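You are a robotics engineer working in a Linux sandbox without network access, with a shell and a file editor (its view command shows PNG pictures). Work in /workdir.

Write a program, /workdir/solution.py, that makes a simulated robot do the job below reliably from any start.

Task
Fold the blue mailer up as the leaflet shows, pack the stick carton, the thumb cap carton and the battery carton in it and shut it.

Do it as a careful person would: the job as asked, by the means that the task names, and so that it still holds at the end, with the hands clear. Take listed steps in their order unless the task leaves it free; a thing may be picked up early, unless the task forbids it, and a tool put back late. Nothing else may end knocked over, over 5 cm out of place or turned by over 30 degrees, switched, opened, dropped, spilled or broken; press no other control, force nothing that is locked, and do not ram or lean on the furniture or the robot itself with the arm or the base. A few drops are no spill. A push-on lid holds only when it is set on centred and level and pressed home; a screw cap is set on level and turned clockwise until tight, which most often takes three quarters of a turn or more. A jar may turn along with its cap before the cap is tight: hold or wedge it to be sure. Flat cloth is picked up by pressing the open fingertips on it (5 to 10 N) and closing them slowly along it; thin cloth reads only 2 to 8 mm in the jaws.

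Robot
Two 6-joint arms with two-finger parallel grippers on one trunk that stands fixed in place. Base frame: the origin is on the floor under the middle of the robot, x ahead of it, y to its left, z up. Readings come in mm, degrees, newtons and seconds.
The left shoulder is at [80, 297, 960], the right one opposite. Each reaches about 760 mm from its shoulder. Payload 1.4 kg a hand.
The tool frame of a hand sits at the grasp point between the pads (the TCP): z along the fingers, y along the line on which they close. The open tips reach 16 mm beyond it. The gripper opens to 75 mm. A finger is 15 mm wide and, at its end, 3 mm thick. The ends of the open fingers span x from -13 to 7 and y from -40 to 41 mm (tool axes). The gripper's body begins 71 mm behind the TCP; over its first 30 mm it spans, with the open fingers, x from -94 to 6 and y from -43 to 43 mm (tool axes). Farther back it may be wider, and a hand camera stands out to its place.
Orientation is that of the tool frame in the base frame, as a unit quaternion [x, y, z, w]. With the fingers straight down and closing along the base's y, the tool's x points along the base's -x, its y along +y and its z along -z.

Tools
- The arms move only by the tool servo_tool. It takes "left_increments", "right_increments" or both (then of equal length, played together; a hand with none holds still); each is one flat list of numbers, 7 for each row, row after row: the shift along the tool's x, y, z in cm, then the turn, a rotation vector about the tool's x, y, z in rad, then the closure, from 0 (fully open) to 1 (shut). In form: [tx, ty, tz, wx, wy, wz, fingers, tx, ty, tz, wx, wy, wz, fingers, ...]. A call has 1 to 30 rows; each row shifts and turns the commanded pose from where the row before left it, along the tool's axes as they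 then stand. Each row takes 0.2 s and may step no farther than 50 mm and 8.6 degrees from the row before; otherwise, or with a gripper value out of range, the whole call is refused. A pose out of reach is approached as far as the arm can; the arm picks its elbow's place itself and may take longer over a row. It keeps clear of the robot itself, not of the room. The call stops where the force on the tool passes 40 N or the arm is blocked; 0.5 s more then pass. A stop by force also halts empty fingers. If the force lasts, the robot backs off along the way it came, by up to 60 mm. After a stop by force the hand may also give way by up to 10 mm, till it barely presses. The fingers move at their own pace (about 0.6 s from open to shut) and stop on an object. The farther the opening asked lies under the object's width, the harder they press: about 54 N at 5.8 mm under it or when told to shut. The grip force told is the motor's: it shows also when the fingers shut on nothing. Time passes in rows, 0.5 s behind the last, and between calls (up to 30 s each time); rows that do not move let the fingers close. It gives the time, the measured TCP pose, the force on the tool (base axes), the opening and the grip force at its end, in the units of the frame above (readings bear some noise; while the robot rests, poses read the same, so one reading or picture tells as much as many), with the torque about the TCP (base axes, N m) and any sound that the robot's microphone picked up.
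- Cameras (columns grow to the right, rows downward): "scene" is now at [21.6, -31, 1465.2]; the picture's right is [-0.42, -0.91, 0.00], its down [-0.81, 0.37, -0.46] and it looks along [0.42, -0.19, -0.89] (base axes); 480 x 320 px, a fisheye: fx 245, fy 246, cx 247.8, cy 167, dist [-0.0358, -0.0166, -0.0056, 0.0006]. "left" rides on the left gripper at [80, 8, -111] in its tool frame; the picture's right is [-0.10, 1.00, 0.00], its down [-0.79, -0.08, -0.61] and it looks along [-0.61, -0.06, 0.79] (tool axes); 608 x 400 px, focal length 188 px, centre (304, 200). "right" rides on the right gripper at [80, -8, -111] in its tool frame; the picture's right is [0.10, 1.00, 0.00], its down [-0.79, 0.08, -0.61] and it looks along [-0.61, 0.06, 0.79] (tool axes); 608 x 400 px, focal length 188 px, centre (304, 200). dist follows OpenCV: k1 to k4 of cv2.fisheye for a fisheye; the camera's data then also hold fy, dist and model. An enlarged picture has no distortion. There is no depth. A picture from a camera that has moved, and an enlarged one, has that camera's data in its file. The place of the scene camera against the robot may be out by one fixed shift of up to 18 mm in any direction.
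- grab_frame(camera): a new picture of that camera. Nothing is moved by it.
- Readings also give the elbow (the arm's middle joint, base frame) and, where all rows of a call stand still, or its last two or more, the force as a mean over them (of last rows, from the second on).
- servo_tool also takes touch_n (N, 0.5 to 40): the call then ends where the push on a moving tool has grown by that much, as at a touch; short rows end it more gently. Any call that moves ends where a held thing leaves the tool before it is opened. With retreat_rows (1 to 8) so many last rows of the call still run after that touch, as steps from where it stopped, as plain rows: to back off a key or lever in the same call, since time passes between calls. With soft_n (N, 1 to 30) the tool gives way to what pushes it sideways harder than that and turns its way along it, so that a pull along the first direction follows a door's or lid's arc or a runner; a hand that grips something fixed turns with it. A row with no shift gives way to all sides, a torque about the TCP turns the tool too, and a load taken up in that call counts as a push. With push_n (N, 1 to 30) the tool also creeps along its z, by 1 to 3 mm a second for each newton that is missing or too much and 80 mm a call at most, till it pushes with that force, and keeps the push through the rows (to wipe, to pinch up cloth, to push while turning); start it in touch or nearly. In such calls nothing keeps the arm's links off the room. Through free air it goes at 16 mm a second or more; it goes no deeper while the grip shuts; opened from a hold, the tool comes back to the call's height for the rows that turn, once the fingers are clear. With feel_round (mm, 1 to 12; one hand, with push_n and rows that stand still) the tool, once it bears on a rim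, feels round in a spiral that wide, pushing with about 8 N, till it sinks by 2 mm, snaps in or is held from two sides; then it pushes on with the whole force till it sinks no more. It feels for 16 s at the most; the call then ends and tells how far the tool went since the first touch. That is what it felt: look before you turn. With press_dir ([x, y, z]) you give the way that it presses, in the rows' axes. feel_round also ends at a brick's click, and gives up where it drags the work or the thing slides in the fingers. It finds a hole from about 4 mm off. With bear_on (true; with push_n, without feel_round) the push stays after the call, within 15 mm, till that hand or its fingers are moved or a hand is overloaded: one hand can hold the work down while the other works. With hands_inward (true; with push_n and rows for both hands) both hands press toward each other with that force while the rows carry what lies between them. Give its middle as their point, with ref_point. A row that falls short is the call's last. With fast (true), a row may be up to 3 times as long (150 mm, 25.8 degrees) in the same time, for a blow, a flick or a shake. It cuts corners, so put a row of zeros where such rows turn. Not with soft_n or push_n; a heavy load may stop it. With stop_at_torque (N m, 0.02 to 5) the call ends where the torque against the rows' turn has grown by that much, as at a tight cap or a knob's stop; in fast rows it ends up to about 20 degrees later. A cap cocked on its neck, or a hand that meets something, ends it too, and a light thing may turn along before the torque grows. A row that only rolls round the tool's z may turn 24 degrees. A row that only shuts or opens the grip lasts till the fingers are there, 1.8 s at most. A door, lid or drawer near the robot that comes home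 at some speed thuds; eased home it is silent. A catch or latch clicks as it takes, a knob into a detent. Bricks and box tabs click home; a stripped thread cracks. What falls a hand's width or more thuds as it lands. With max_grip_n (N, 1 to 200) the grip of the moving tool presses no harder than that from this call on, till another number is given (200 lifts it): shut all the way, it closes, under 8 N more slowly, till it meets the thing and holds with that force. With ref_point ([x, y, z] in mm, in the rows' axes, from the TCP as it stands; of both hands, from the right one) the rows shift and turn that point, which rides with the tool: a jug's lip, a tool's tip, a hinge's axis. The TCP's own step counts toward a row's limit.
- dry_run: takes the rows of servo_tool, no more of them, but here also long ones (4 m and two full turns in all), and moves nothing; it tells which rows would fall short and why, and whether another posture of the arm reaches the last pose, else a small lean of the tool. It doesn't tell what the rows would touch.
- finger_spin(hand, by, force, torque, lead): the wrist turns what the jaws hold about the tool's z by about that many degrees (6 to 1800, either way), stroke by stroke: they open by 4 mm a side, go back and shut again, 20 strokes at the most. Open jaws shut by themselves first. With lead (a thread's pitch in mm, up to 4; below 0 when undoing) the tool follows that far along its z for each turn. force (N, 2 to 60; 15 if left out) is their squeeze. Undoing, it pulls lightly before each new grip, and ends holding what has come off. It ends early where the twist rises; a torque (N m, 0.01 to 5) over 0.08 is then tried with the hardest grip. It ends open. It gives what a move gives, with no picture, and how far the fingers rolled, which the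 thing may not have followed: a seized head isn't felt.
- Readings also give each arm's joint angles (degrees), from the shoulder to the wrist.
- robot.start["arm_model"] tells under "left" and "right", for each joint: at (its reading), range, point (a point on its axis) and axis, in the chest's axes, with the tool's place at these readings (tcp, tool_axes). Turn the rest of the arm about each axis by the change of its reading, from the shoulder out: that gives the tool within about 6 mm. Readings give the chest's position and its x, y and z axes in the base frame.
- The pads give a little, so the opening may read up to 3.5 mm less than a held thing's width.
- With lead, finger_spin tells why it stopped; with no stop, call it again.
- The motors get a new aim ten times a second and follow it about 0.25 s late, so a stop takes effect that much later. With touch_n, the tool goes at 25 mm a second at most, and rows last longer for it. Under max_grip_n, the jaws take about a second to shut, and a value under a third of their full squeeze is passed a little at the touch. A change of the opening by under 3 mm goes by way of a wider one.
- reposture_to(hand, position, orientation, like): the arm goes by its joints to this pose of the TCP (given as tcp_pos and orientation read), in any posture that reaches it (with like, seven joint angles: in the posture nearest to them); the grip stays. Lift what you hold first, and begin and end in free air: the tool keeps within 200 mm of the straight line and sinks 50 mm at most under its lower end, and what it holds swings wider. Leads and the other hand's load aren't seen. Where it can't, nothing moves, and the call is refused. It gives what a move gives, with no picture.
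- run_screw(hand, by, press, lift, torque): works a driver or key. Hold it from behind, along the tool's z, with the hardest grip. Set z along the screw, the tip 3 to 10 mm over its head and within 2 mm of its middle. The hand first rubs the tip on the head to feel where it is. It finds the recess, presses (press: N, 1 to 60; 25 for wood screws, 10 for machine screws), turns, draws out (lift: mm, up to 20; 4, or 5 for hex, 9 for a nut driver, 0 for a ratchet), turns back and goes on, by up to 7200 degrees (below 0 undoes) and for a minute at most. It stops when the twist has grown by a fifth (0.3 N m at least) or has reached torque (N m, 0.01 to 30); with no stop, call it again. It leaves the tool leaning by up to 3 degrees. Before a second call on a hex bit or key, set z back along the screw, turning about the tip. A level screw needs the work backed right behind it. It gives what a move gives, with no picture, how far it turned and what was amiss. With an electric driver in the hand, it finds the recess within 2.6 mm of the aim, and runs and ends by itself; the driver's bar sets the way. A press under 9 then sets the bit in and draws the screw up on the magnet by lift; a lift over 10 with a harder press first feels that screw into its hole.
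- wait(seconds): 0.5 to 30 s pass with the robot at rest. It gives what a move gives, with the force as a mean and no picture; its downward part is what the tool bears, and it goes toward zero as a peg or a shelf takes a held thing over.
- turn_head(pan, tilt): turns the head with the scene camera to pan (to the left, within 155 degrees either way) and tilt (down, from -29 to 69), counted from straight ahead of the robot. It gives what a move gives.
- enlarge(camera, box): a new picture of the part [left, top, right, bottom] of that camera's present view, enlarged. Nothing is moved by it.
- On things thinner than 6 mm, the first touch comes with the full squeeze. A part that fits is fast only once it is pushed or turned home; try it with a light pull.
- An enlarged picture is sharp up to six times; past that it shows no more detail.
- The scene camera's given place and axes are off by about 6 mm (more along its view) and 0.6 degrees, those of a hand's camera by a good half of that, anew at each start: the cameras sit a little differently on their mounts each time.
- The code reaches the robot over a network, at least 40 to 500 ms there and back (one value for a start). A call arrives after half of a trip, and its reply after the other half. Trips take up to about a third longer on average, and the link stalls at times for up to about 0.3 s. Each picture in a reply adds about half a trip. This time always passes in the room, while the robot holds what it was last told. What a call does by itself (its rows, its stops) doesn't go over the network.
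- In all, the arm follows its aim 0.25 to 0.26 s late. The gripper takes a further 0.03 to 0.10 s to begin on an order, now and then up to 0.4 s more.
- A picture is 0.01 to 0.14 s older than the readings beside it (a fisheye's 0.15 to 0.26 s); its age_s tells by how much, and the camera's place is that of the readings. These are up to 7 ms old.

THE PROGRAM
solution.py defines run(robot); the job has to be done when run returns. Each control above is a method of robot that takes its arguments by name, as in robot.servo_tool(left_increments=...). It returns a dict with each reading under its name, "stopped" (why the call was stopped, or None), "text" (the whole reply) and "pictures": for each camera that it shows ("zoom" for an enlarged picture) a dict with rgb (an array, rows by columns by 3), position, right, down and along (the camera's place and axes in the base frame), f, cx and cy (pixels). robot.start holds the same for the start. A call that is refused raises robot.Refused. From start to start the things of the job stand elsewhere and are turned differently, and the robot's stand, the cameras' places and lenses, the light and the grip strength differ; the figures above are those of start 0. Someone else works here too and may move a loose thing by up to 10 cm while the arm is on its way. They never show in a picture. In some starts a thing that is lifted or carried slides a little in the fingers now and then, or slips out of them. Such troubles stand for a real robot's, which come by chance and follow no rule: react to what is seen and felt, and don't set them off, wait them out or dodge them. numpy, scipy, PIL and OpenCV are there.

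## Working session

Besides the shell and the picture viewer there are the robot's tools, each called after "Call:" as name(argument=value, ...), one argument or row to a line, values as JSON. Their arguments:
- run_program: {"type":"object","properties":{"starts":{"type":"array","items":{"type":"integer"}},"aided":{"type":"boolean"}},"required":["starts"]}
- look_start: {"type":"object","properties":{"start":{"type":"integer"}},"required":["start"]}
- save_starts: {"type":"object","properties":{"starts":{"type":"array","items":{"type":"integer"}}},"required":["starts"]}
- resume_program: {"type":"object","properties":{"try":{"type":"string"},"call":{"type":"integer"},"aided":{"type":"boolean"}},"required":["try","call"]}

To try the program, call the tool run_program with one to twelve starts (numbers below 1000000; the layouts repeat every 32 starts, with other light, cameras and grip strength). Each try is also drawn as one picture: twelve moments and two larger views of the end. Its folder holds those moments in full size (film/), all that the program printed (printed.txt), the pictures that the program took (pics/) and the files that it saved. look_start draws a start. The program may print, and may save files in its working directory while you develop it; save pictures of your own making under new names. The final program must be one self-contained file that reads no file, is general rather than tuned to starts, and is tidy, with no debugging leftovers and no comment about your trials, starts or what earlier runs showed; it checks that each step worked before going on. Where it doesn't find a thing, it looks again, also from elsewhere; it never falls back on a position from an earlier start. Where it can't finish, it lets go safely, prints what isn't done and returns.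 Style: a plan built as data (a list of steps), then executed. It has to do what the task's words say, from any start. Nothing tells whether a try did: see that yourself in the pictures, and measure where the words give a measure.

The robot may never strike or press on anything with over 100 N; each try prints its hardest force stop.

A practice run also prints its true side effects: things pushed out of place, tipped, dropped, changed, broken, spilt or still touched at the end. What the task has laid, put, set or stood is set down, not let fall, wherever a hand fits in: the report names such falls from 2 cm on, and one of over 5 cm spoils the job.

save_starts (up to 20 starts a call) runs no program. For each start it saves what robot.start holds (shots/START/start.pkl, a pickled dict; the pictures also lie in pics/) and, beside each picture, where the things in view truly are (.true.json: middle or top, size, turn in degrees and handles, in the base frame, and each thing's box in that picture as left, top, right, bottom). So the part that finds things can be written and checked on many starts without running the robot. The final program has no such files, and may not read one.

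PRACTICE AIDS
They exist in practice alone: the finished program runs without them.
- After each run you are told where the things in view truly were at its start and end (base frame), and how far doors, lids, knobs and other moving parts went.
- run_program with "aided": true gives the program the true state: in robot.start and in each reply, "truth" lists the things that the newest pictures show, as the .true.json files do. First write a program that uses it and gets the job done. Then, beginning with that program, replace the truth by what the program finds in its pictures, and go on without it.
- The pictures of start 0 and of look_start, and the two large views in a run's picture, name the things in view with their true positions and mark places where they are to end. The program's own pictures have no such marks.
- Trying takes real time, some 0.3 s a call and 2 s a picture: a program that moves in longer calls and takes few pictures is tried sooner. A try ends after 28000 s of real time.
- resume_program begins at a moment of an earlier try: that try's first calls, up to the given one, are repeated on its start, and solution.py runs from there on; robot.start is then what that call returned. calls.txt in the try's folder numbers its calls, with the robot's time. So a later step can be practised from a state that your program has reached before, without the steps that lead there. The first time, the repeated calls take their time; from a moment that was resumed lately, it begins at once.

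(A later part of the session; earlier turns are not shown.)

```bash
cd /workdir; cat src/p7* src/dbg.py; cat mk.sh; for s in 81 87 83; do echo == $s; grep -v "^      " runs/104_start$s/log.txt | sed -n '/^.*23 /,$p' | tail -45 | cut -c1-260; done
```

```text
# ---------------------------------------------------------------- the plan

ATTEMPTS = 4


class Step:
    """One step of the plan.

    An action raises Failed if it sees or feels that it has not worked; check, if there is one, tests the outcome.
    Before another attempt, review takes a fresh look at whatever the failed one may have changed."""

    def __init__(self, name, action, check, review):
        self.name, self.action, self.check, self.review = name, action, check, review


def make_plan(job):
    right, left = job.right, job.left

    def step(name, action, *arguments, check=None, review=lambda: None):
        return Step(name, lambda: action(job, *arguments), check, review)

    def fold(name, panel, least, action, *arguments, **doubts):
        return step(name, action, *arguments, check=lambda: job.angles[panel] >= least,
                    review=lambda: job.look({panel: (-30, 120), **doubts}))

    def roll(hand, hold, clicks):
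        return step(f"roll the {hand.name} wall over", roll_side, hand, hold, check=lambda: job.body.clicks >= clicks,
                    review=lambda: job.look({f"{hand.name} {part}": (0, 110) for part in ("wall", "top", "inner")}))

    def packing(word, number):
        return step(f"pack the {word} carton", pack, number, check=lambda: len(job.packed) > number,
                    review=lambda: note_packed(job))

    return [
        step("find the blank", survey),
        step("calibrate the hands", calibrate_hands, OUTLOOKS[:4], check=lambda: calibrated(job)),
        step("clear the cartons away", clear_cartons),
        step("lay the blank square", slide_blank, check=lambda: job.is_at(flat_station(job), 20, 6),
             review=job.look_at_blank),
        step("calibrate the hands at the work", calibrate_hands, OUTLOOKS, check=lambda: calibrated(job)),
        step("lift the front wall's edge", lift_front, review=job.look),
        step("raise the front wall", raise_front, review=lambda: review_front(job)),
        fold("fold the back wall up", "back", 52, fold_back),
        step("fold the front wall up", overfold_front, review=lambda: job.look({"back": (40, 95)})),
        *(fold(f"fold the {hand.name} {wall} ear in", f"{hand.name} {wall} ear", 55, fold_ear, hand, wall)
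          for hand in (right, left) for wall in ("back", "front")),
        fold("loosen the left side flap", "left wall", 14, loosen_side, left, FRONT_END),
        step("set the back wall upright", raise_back, right,
             check=lambda: right.hold is BACK_EAR and job.angles["back"] >= 80,
             review=lambda: job.look({"back": (40, 100), "right back ear": (30, 120)})),
        roll(left, BACK_EAR, 1),
        fold("loosen the right side flap", "right wall", 14, loosen_side, right, SIDE_WALL),
        roll(right, SIDE_WALL, 2),
        step("open the box wide", open_wide, review=lambda: job.look(LEANING)),
        step("stand the box for packing", stand_for_packing, check=lambda: job.is_at(packing_station(job), 20, 8),
             review=lambda: job.look(LEANING)),
        *(packing(word, number) for number, word in enumerate(("first", "second", "third"))),
        fold("fold the tuck flap", "tuck", 40, fold_tuck, **LEANING),
        *(fold(f"fold the {hand.name} wing", f"{hand.name} wing", 70, fold_wing, hand) for hand in (right, left)),
        step("tip the lid forward", tip_lid, check=lambda: lid_slope(job) >= 12, review=lambda: look_from_side(job)),
        step("shut the lid", shut_lid, check=lambda: lid_slope(job) >= 84, review=lambda: look_from_side(job)),
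        step("take the hands away", lambda job: [hand.park() for hand in job.hands]),
    ]


def perform(job, step):
    """Try a step till its check passes; the reason if it never does."""
    for attempt in range(ATTEMPTS):
        try:
            for hand in job.hands:
                if not hand.hold:
                    hand.free()
            if attempt:
                step.review()
                if step.check and step.check():
                    return None
            step.action()
            if not step.check or step.check():
                return None
            reason = "its check failed"
        except Failed as failure:
            reason = str(failure)
            recover(job, let_go=attempt > 0)
    return reason


def recover(job, let_go=False):
    """Bring the hands that hold nothing, or both, out of the work."""
    if job.carried:
        try:
            put_back(job)
        except Failed:
            pass
    for hand in job.hands:
        if let_go or not hand.hold or not (hand.hold.thickness and hand.pinches(hand.hold.thickness)):
            for action in (hand.release, hand.back_off, hand.park)[not let_go:]:
                try:
                    action()
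                except Failed:
                    continue


def run(robot):
    job = Job(robot)
    plan = make_plan(job)
    for number, step in enumerate(plan):
        reason = perform(job, step)
        if reason:
            recover(job, let_go=True)
            print(f"Could not {step.name}: {reason}.")
            print("Not done:", ", ".join(later.name for later in plan[number:]))
            return
    print("The mailer is folded, packed and shut.")


# ================================================================== DEBUG
import pickle,base64,sys,zlib,types,copy,traceback,time as _time
np.set_printoptions(precision=0,suppress=True,linewidth=170)
_m=types.ModuleType('solmod'); sys.modules['solmod']=_m
for _k,_v in list(globals().items()):
    if isinstance(_v,type) and _v.__module__==Frame.__module__ and _v is not Frame: _v.__module__='solmod'; setattr(_m,_k,_v)
Frame.__module__='solmod'; _m.Frame=Frame
_out=open('log.txt','w'); _print=print
def print(*a,**k):
    _print(*a,**k,file=_out); _out.flush()
STATE=None; FIRST=None; STOP=None; LOUD=0; TRIES=None; EXTRA=None
def short(n): return ''.join(w[0] for w in n.split()).upper().replace('BM','')
CODE={'FW':'front','BW':'back','L':'lid','TF':'tuck'}
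for _s in('left','right'):
    for _c,_n in(('FE','front ear'),('BE','back ear'),('OW','wall'),('WT','top'),('IW','inner'),('LW','wing')): CODE[_s[0].upper()+_c]=f'{_s} {_n}'
NAME={v:k for k,v in CODE.items()}; KNOWN={}; LAST={}
def tthing(name): return KNOWN.get(name)
def tangles(full=False):
    o=[]
    for n,t in sorted(KNOWN.items()):
        if 'now' in t and (abs(t['now']-LAST.get(n,0))>3 or full and abs(t['now'])>3): o.append(f"{short(n)}={t['now']:.0f}"); LAST[n]=t['now']
    t=tthing('blue mailer')
    return (f"M({t['centre'][0]:.0f},{t['centre'][1]:.0f},{t['yaw']+90:.0f})"+(f" t{t['tilt']:.0f}" if t['tilt']>2 else '')+' ' if t else '')+' '.join(o)
class Spy:
    def __init__(s,r): s.r=r; s.Refused=r.Refused; s.start=r.start; s.n=0; s.see(r.start)
    def see(s,r): KNOWN.update({t['name']:t for t in r.get('truth') or []})
    def __getattr__(s,k):
        def f(**kw):
            s.n+=1; r=getattr(s.r,k)(**kw)
            for l in r.get('text','').splitlines():
                if k in('servo_tool','wait') and not l.startswith(('left_','right_','chest','head','time','stops so')) and 'joints allow' not in l and l.strip(): print('   >>',s.n,l[:120])
            s.see(r); return r
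        return f
class _P(pickle.Pickler):
    def persistent_id(s,o):
        if isinstance(o,Spy): return 'spy'
        if isinstance(o,Hold): return [k for k,v in globals().items() if v is o][0]
class _U(pickle.Unpickler):
    def persistent_load(s,p): return SPY if p=='spy' else globals()[p]
def save_state(job,i):
    import io
    b=job.body; keep=b.reply,b.wide; b.reply=None
    if b.wide: b.wide=copy.copy(b.wide); b.wide.rgb=np.zeros(b.wide.rgb.shape,np.uint8); b.wide.blue=None
    bd,hp=job.backdrop,job.head_poses; job.head_poses=None
    if bd: job.backdrop=copy.copy(bd); job.backdrop.rgb=cv2.imencode('.jpg',np.uint8(np.clip(bd.rgb,0,255)))[1]; job.backdrop.blue=None
    f=io.BytesIO(); _P(f).dump((job,SPY.n,i,DBG)); b.reply,b.wide=keep; job.backdrop,job.head_poses=bd,hp
    open(f'st_{i}.pkl','wb').write(zlib.compress(f.getvalue()))
DBG={'off':np.zeros(3)}
def box_err(job):
    t=tthing('blue mailer')
    if not t: return ''
    e=(job.box.p-DBG['off']-t['centre'])@job.box.R
    return f"e({e[0]:.0f},{e[1]:.0f},{wrap(heading(job.box.R[:,0])-t['yaw']):.0f})"
_look=Job.look
def look(job,doubts=(),*a,**k):
    r=_look(job,doubts,*a,**k)
    tr={CODE.get(short(n)):t['now'] for n,t in KNOWN.items() if 'now' in t}
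    if LOUD>=1: print('    look',SPY.n,box_err(job),' '.join(f"{NAME[n]}={job.angles[n]:.0f}/{tr.get(n,np.nan):.0f}" for n in dict(doubts)))
    return r
Job.look=look
_blank=Job.look_at_blank
def look_at_blank(job):
    _blank(job); t=tthing('blue mailer')
    if t: DBG['off']=job.box.p-t['centre']
Job.look_at_blank=look_at_blank
_go=Hand.go
_recover=recover
def recover(job,*a,**k):
    e=sys.exc_info()
    if e[1]: print('  ! failed',SPY.n,str(e[1])[:90],[f'{f.name}:{f.lineno}' for f in traceback.extract_tb(e[2])[1:] if f.name not in('<lambda>','go','move','look')][:3],tangles())
    _recover(job,*a,**k)
def run(robot):
    global SPY,ATTEMPTS
    import io
    SPY=Spy(robot); first=0; t0=_time.time()
    if TRIES: ATTEMPTS=TRIES
    if STATE and robot.start['time']>1:
        job,SPY.n,first,d=min((_U(io.BytesIO(zlib.decompress(base64.b64decode(s)))).load() for s in STATE),key=lambda s:sum(np.linalg.norm(a.reading.p-robot.start[h+'_tcp_pos']) for h,a in s[0].body.arms.items()))
        DBG.update(d); job.body.reply=robot.start; job.head_poses=itertools.cycle(HEAD_POSES)
        if job.backdrop: job.backdrop.rgb=np.float32(cv2.imdecode(job.backdrop.rgb,1))
        if FIRST is not None: first=FIRST
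    else: job=Job(SPY)
    SPY.job=job
    if EXTRA: return EXTRA(job)
    for i,step in list(enumerate(make_plan(job)))[first:STOP]:
        save_state(job,i); chk=step.check
        def check():
            ok=chk()
            if not ok: print('  ! check',SPY.n,tangles())
            return ok
        if chk: step.check=check
        reason=perform(job,step)
        if LOUD or reason: print(f'{i} {step.name[:26]} c{SPY.n} {_time.time()-t0:.0f}s',reason or '',tangles())
        if reason: _print(i,step.name,reason); return
    _print('END'); save_state(job,i+1); print('END',SPY.n,f'{_time.time()-t0:.0f}s',tangles(True))
SPLIT={}
def go(h,aims,*a,**k):
    f=sys._getframe(1).f_code.co_name; n=SPLIT.get(f)
    if not n: return _go3(h,f,aims,*a,**k)
    for i in range(0,len(aims),n): _go3(h,f,aims[i:i+n],*a,pic=True,**k)
def _go3(h,f,*a,pic=False,**k):
    _go(h,*a,**k)
    if pic or LOUD>=3 and h.job.box and f not in('park','release','calibrate_hands'): h.job.body.close_up((h.job.box((0,20,50))+h.arm.tool.p)/2,170); h.job.body.wait(0.5)
    if LOUD>=2 and h.job.box: print(f'      {SPY.n} {h.name[0]} {f}',h.job.box.inverse()(h.arm.aim.tool(h.arm.aim.touch))*(h.side,1,1) if pic else '',h.miss(),'F',h.arm.force@h.job.box.R*(h.side,1,1),f'w{h.arm.opening:.1f}',tangles())
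Hand.go=go
#!/bin/bash
# mk.sh "LOUD=2;STOP=6" [run_dir_glob step]...
cd /workdir; cat src/p[0-9]* src/dbg.py > solution.py; echo "$1" >> solution.py
[ -n "$X" ] && cat $X >> solution.py
shift
if [ -n "$1" ]; then python3 - "$@" <<'P'
import sys,base64,pickle,glob,zlib,io
class Any:
    def __init__(s,*a,**k): pass
class U(pickle.Unpickler):
    def persistent_load(s,p): return None
    def find_class(s,m,n): return Any if m=='solmod' else super().find_class(m,n)
S=[]
for g,n in zip(sys.argv[1::2],sys.argv[2::2]):
  for d in sorted(glob.glob(f'runs/{g}*' if '_' not in g else f'runs/{g}')):
    try: b=open(f'{d}/st_{n}.pkl','rb').read()
    except OSError: continue
    S.append(base64.b64encode(b)); print('resume',d,'call',U(io.BytesIO(zlib.decompress(b))).load()[1])
open('solution.py','a').write(f"\nSTATE={S!r}\n")
P
fi
python3 -m py_compile solution.py
== 81
23 fold the tuck flap c325 1949s  M(401,20,1) 
    look 332 e(1,3,1) L=7/3 RLW=98/96
24 fold the right wing c332 2028s  M(403,21,2) 
    look 336 e(-1,3,1) L=7/2
    look 341 e(-0,4,1) L=5/1 LLW=94/93
25 fold the left wing c341 2143s  M(404,21,2) 
    look 345 e(-0,3,1) L=5/2
    look 351 e(1,3,0) BW=88/91 L=26/19 TF=49/52
26 tip the lid forward c351 2223s  M(405,21,2) 
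    look 363 e(-1,3,0) BW=94/91 L=56/54 TF=44/45
  ! check 363 M(405,21,2) 
    look 366 e(-0,2,1) BW=94/91 L=53/54 TF=45/45
  ! check 366 M(405,21,2) 
    look 379 e(-2,2,0) BW=94/91 L=47/54 TF=70/45
  ! check 379 M(407,19,2) 
    look 382 e(-1,2,0) BW=94/91 L=51/54 TF=48/45
  ! check 382 M(407,19,2) 
    look 395 e(-2,2,0) BW=93/91 L=56/54 TF=53/45
  ! check 395 M(409,18,2) 
    look 398 e(-1,2,-0) BW=93/91 L=53/54 TF=46/45
  ! check 398 M(409,18,2) 
    look 411 e(-2,3,-0) BW=93/91 L=56/54 TF=56/45
  ! check 411 M(410,17,2) 
27 shut the lid c411 2817s its check failed M(410,17,2) 
== 87
16 loosen the right side flap c224 1431s  M(394,14,2) 
   >> 234 heard: click
    look 238 e(1,4,0) ROW=90/90
17 roll the right wall over c238 1542s  M(393,17,3) 
    look 244 e(-0,4,1) L=-21/-21
18 open the box wide c244 1587s  M(393,18,4) 
    look 246 e(0,5,1) L=-22/-21
    look 249 e(0,2,-0) L=-20/-21
19 stand the box for packing c249 1614s  M(399,98,22) 
   >> 261 stopped in row 3 (right hand): the held thing left the tool; the commanded pose is now the measured one
  ! failed 262 the battery carton is not in the fingers ['pack:1349', 'check_held:1169'] M(399,98,22) 
    look 269 e(0,2,0) L=-20/-21
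  ! check 270 M(399,98,22) 
    look 286 e(0,2,0) L=-20/-21
20 pack the first carton c287 1708s  M(399,98,22) 
    look 301 e(0,2,0) L=-20/-21
21 pack the second carton c302 1755s  M(399,98,22) 
    look 320 e(0,2,0) L=-20/-21
22 pack the third carton c321 1835s  M(399,98,22) 
    look 326 e(1,3,1) L=-19/-20
    look 333 e(1,3,0) L=3/2 TF=57/59
23 fold the tuck flap c333 1969s  M(399,17,1) 
    look 340 e(1,2,1) L=7/-4 RLW=99/98
24 fold the right wing c340 2053s  M(400,17,1) 
    look 344 e(-1,3,1) L=7/-1
    look 349 e(0,3,1) L=7/-0 LLW=99/98
25 fold the left wing c349 2166s  M(402,17,1) 
    look 353 e(0,4,1) L=7/1
    look 359 e(1,4,-0) BW=89/91 L=21/16 TF=52/56
26 tip the lid forward c359 2251s  M(402,17,1) 
    look 371 e(-1,2,-0) BW=94/91 L=50/54 TF=67/47
  ! check 371 M(403,17,1) 
    look 374 e(-0,2,-0) BW=94/91 L=53/54 TF=45/47
  ! check 374 M(403,17,1) 
    look 387 e(-0,3,-0) BW=94/91 L=51/55 TF=65/47
  ! check 387 M(404,17,1) 
    look 390 e(1,3,0) BW=94/91 L=53/55 TF=47/47
  ! check 390 M(404,17,1) 
    look 403 e(-1,2,-0) BW=94/91 L=55/55 TF=44/47
  ! check 403 M(406,16,1) 
    look 406 e(0,2,-0) BW=94/91 L=54/55 TF=45/47
  ! check 406 M(406,16,1) 
    look 419 e(-1,3,-0) BW=93/89 L=54/56 TF=60/40
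  ! check 419 M(407,15,1) 
27 shut the lid c419 2864s its check failed M(407,15,1) 
== 83
23 fold the tuck flap c476 2776s  M(399,22,1) 
    look 483 e(-0,-1,1) L=7/2 RLW=97/96
24 fold the right wing c483 2855s  M(401,24,2) 
    look 487 e(-1,0,2) L=7/2
    look 492 e(-1,2,0) L=8/-1 LLW=99/97
25 fold the left wing c492 2965s  M(401,24,2) 
    look 496 e(-0,2,1) L=8/2
    look 502 e(-1,1,0) BW=89/91 L=24/19 TF=47/51
26 tip the lid forward c502 3049s  M(402,23,2) 
    look 514 e(-1,1,1) BW=93/91 L=53/54 TF=58/44
  ! check 514 M(402,23,2) 
    look 517 e(-2,1,1) BW=93/91 L=54/54 TF=56/44
  ! check 517 M(402,23,2) 
    look 530 e(-1,1,0) BW=93/91 L=53/54 TF=58/44
  ! check 530 M(404,22,2) 
    look 533 e(-1,1,0) BW=93/91 L=55/54 TF=53/44
  ! check 533 M(404,22,2) 
    look 546 e(-1,2,0) BW=94/91 L=52/55 TF=58/44
  ! check 546 M(406,20,2) 
    look 549 e(-1,1,0) BW=93/91 L=54/55 TF=55/44
  ! check 549 M(406,20,2) 
    look 562 e(-1,1,2) BW=92/91 L=56/55 TF=53/44
  ! check 562 M(408,19,1) 
27 shut the lid c562 3685s its check failed M(408,19,1) 
```

```bash
cd /workdir; sed -n '/^25 fold the left/,/check 363/p' runs/104_start81/log.txt | cut -c1-200; sed -n '/^25 fold the left/,/check 371/p' runs/104_start87/log.txt | cut -c1-200; ls runs/104_start81 runs/104_start81/pics | tail -60 | tr '\n' ' '; diff <(sed -n '/^def fold_tuck/,$p' keep/src_101/p6*) <(sed -n '/^def fold_tuck/,$p' src/p6*) >/dev/null; sed -n '/^def fold_tuck/,/^def fold_wing/p;/^def tip_lid/,$p;/^def shut_lid/,$p' keep/src_101/p6*
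```

```text
25 fold the left wing c341 2143s  M(404,21,2) 
      342 l take  [ 6. -2. -1.] F [ 3. -0. 10.] w0.0 M(404,21,2) 
      343 l bear_down  [ 7. -4. -5.] F [ 4. -2. 24.] w0.0 M(404,21,2) 
      344 r release  [ 1. -2. -1.] F [-0. -0. -2.] w25.3 M(404,21,2) 
    look 345 e(-0,3,1) L=5/2
      347 r tip_lid  [-3. 11.  8.] F [-1.  4.  2.] w0.0 M(405,21,2) L=43 TF=52
      348 r tip_lid  [ 1. -1. -3.] F [-0. -2. -2.] w0.0 M(405,21,2) BW=91 L=19
      349 r look_from_side  [ 2. -1.  1.] F [2. 2. 1.] w75.0 M(405,21,2) 
    look 351 e(1,3,0) BW=88/91 L=26/19 TF=49/52
26 tip the lid forward c351 2223s  M(405,21,2) 
      352 l bear_down  [ 2.  1. -3.] F [ 0. -0. 17.] w0.0 M(405,20,2) 
      353 r tuck_in  [-1. -2.  1.] F [-0.  0. -1.] w63.9 M(405,20,2) TF=58
      354 r tuck_in  [ -0. -16.  -8.] F [-2.  1.  2.] w39.3 M(405,20,2) L=73 TF=86
      355 r tuck_in  [ 3. -3. -4.] F [-1.  4.  2.] w75.0 M(405,20,2) TF=58
      356 r shut_lid  [ 5. -3. -4.] F [ 3. -1. 18.] w74.5 M(405,20,2) L=87 TF=42
      358 r shut_lid  [ 3.  2. -1.] F [-1.  0. -2.] w75.0 M(405,21,2) L=54 TF=45
      359 l release  [2. 0. 2.] F [ 0. -0. -1.] w0.0 M(405,21,2) 
      360 l park  [ 1.  1. -1.] F [ 0.  1. -0.] w0.0 M(405,21,2) 
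      361 r look_from_side  [ 1. -0. -1.] F [ 1. -0.  1.] w75.0 M(405,21,2) 
    look 363 e(-1,3,0) BW=94/91 L=56/54 TF=44/45
  ! check 363 M(405,21,2) 
25 fold the left wing c349 2166s  M(402,17,1) 
      350 l take  [ 3. -3.  0.] F [ 2. -2. 11.] w0.0 M(402,17,1) 
      351 l bear_down  [ 6. -7. -6.] F [ 4. -3. 25.] w0.0 M(402,17,1) LIW=86 LWT=94
      352 r release  [ 1. -0. -1.] F [-1. -1. -0.] w25.4 M(402,17,1) 
    look 353 e(0,4,1) L=7/1
      355 r tip_lid  [-3. 12.  9.] F [-1.  4.  2.] w0.0 M(402,17,1) L=39
      356 r tip_lid  [ 0. -1. -2.] F [ 1. -3. -2.] w0.0 M(402,17,1) L=16
      357 r look_from_side  [-0. -1.  1.] F [-0. -1.  0.] w74.9 M(402,17,1) 
    look 359 e(1,4,-0) BW=89/91 L=21/16 TF=52/56
26 tip the lid forward c359 2251s  M(402,17,1) 
      360 l bear_down  [ 1.  2. -3.] F [-1. -0. 19.] w0.0 M(402,17,1) 
      361 r tuck_in  [-0. -3.  2.] F [ 0. -1. -0.] w62.7 M(402,17,1) 
      362 r tuck_in  [ -1. -16.  -6.] F [-2.  0.  3.] w39.4 M(402,17,1) L=71 TF=92
      363 r tuck_in  [ 2. -2. -4.] F [-1.  4.  3.] w75.0 M(402,17,1) TF=60
      364 r shut_lid  [ 4. -3. -1.] F [ 4. -2. 17.] w74.8 M(402,17,1) L=87 TF=45
      366 r shut_lid  [ 0. -0. -0.] F [-0. -0. -2.] w75.0 M(403,17,1) L=54
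      367 l release  [-0. -0. -3.] F [ 0. -1. -1.] w0.0 M(403,17,1) 
      368 l park  [-2.  1. -1.] F [-0.  0. -1.] w0.0 M(403,17,1) 
      369 r look_from_side  [-0. -1.  1.] F [0. 1. 1.] w75.0 M(403,17,1) 
    look 371 e(-1,2,-0) BW=94/91 L=50/54 TF=67/47
  ! check 371 M(403,17,1) 
336_right.json 336_right.png 344_zoom.json 344_zoom.png 345_zoom.json 345_zoom.png 346_scene.json 346_scene.png 347_zoom.json 347_zoom.png 349_right.json 349_right.png 357_zoom.json 357_zoom.png 358_zoom.json 358_zoom.png 364_zoom.json 364_zoom.png 370_zoom.json 370_zoom.png 378_zoom.json 378_zoom.png 382_zoom.json 382_zoom.png 387_zoom.json 387_zoom.png 392_zoom.json 392_zoom.png 397_right.json 397_right.png 398_zoom.json 398_zoom.png 410_right.json 410_right.png 411_zoom.json 411_zoom.png 413_right.json 413_right.png 414_zoom.json 414_zoom.png 427_right.json 427_right.png 428_zoom.json 428_zoom.png 430_right.json 430_right.png 431_zoom.json 431_zoom.png 444_right.json 444_right.png 445_zoom.json 445_zoom.png 447_right.json 447_right.png 448_zoom.json 448_zoom.png 461_right.json 461_right.png 462_zoom.json 462_zoom.png def fold_tuck(job):
    """Pinch the tuck flap and bend it far over, the lid leaning back."""
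    hand = job.right

    def by_tuck(lid, tuck, opening=0, back=0, force=0):
        wall, slant = np.interp(lid, (0, 14), (job.angles["back"], 90)), np.interp(tuck, (0, 100), (46, 80))
        frame = tuck_frame(lid, tuck, wall)
        R = lid_frame(max(0, lid + tuck + wall - 90)).R @ tool_axes((-cos(slant), -sin(slant), 0), X)
        return hand.aim(frame((38, 254.9, 1.5)) - back * R[:, 2], R, opening, force * vec(0, cos(lid), sin(lid)))

    def bending(tuck):
        lid = np.interp(tuck, (0, 40, 130), (first, min(first, -8), -42))
        return by_tuck(lid, tuck, force=2.4 * springs(tuck) + 2.8 * springs(-lid))

    job.left.take(FRONT_CORNER)
    carry_mailer(job, job.left, work_station(job), LEANING)
    job.look(LEANING)
    first = job.angles["lid"]
    hand.go(hand.reach([by_tuck(first, 0, 40, 55).shifted(job.box.R @ X * 20), by_tuck(first, 0, 40, 45)])
            + [by_tuck(first, 0, 40).slowly(10)] + [by_tuck(first, 0, opening) for opening in (25, 12, 0, 0, 0)],
            grip=FULL_GRIP)
    if not hand.pinches():
        raise Failed("the fingers have not got the tuck flap")
    hand.go([bending(tuck) for tuck in range(5, 131, 5)])
    job.body.wait(15)
    hand.go([by_tuck(*angles) for angles in np.linspace((-42, 130), (14, 66), 12)]
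            + [by_tuck(4, 66, opening) for opening in (0, 30, 30, 30)] + [by_tuck(4, 66, 30, 50)])
    job.angles.update({"lid": 0, "tuck": 68})
    job.look({**LEANING, "tuck": (0, 100)})


def fold_wing(job, hand):
def shut_lid(job):
    """Span lid and tuck flap, bring them over with the flap squeezed in, and press the lid down."""
    hand = job.right

    def spanning(lid, tuck, opening=None, force=0, pull=0, up=0, pitch=None):
        front, rear = tuck_frame(lid, tuck)((20, 261.9, 0)), lid_frame(lid)((20, 190.3, 0))
        on_lid = pitch is not None
        pitch = pitch if on_lid else heading((rear - front)[1:])
        opening = opening or np.linalg.norm(rear - front)
        R = turned(ALONG, y=np.interp(pitch, (-50, -20, 10), (65, 54, 36)), x=pitch,
                   z=np.interp(pitch, (-50, -10), (-15, 0)))
        away = turn(X * pitch) @ Z
        return hand.aim((rear if on_lid else (front + rear) / 2) + up * away, R, opening,
                        -force * away - pull * vec(0, cos(lid), sin(lid)), (7, -opening / 2 * on_lid, 16))

    job.left.take(ON_RIM)
    if hand.hold:
        hand.release()
    job.look(SHUTTING)
    lid, tuck = job.angles["lid"], job.angles["tuck"]
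    hand.go(hand.reach([spanning(lid, tuck, OPENING, up=up).shifted(job.box.R @ X * aside)
                        for up, aside in ((10, 100), (14, 50), (8, 0))])
            + [spanning(lid, tuck, OPENING).slowly(8), spanning(lid, tuck)], grip=FULL_GRIP)
    hand.go([spanning(*angles, force=1.5, pull=1) for angles in np.linspace((lid, tuck + 4), (40, 100), 10)]
            + [spanning(42, angle, force=1.5, pull=1) for angle in (104, 108, 112, 116, 120, 120, 120)]
            + [spanning(angle, 120, force=1.5, pull=1.5) for angle in range(45, 61, 3)], step=12)
    hand.go([spanning(62, 105, opening, 3, pitch=pitch) for opening, pitch in ((55, 18), (65, 8), (OPENING, 0))]
            + [spanning(angle, 100, OPENING, 5, pitch=0).slowly(6) for angle in range(66, 91, 4)]
            + [spanning(90, 90, OPENING, 14, pitch=0)] * 3)
    job.body.wait(10)
    hand.go([spanning(90, 90, OPENING, up=up, pitch=0) for up in (0, 100)])
    job.angles.update({"back": 90, "lid": 90, "tuck": 90})
    job.left.release()
    job.together(Hand.parking)
    job.look(SHUTTING)
```

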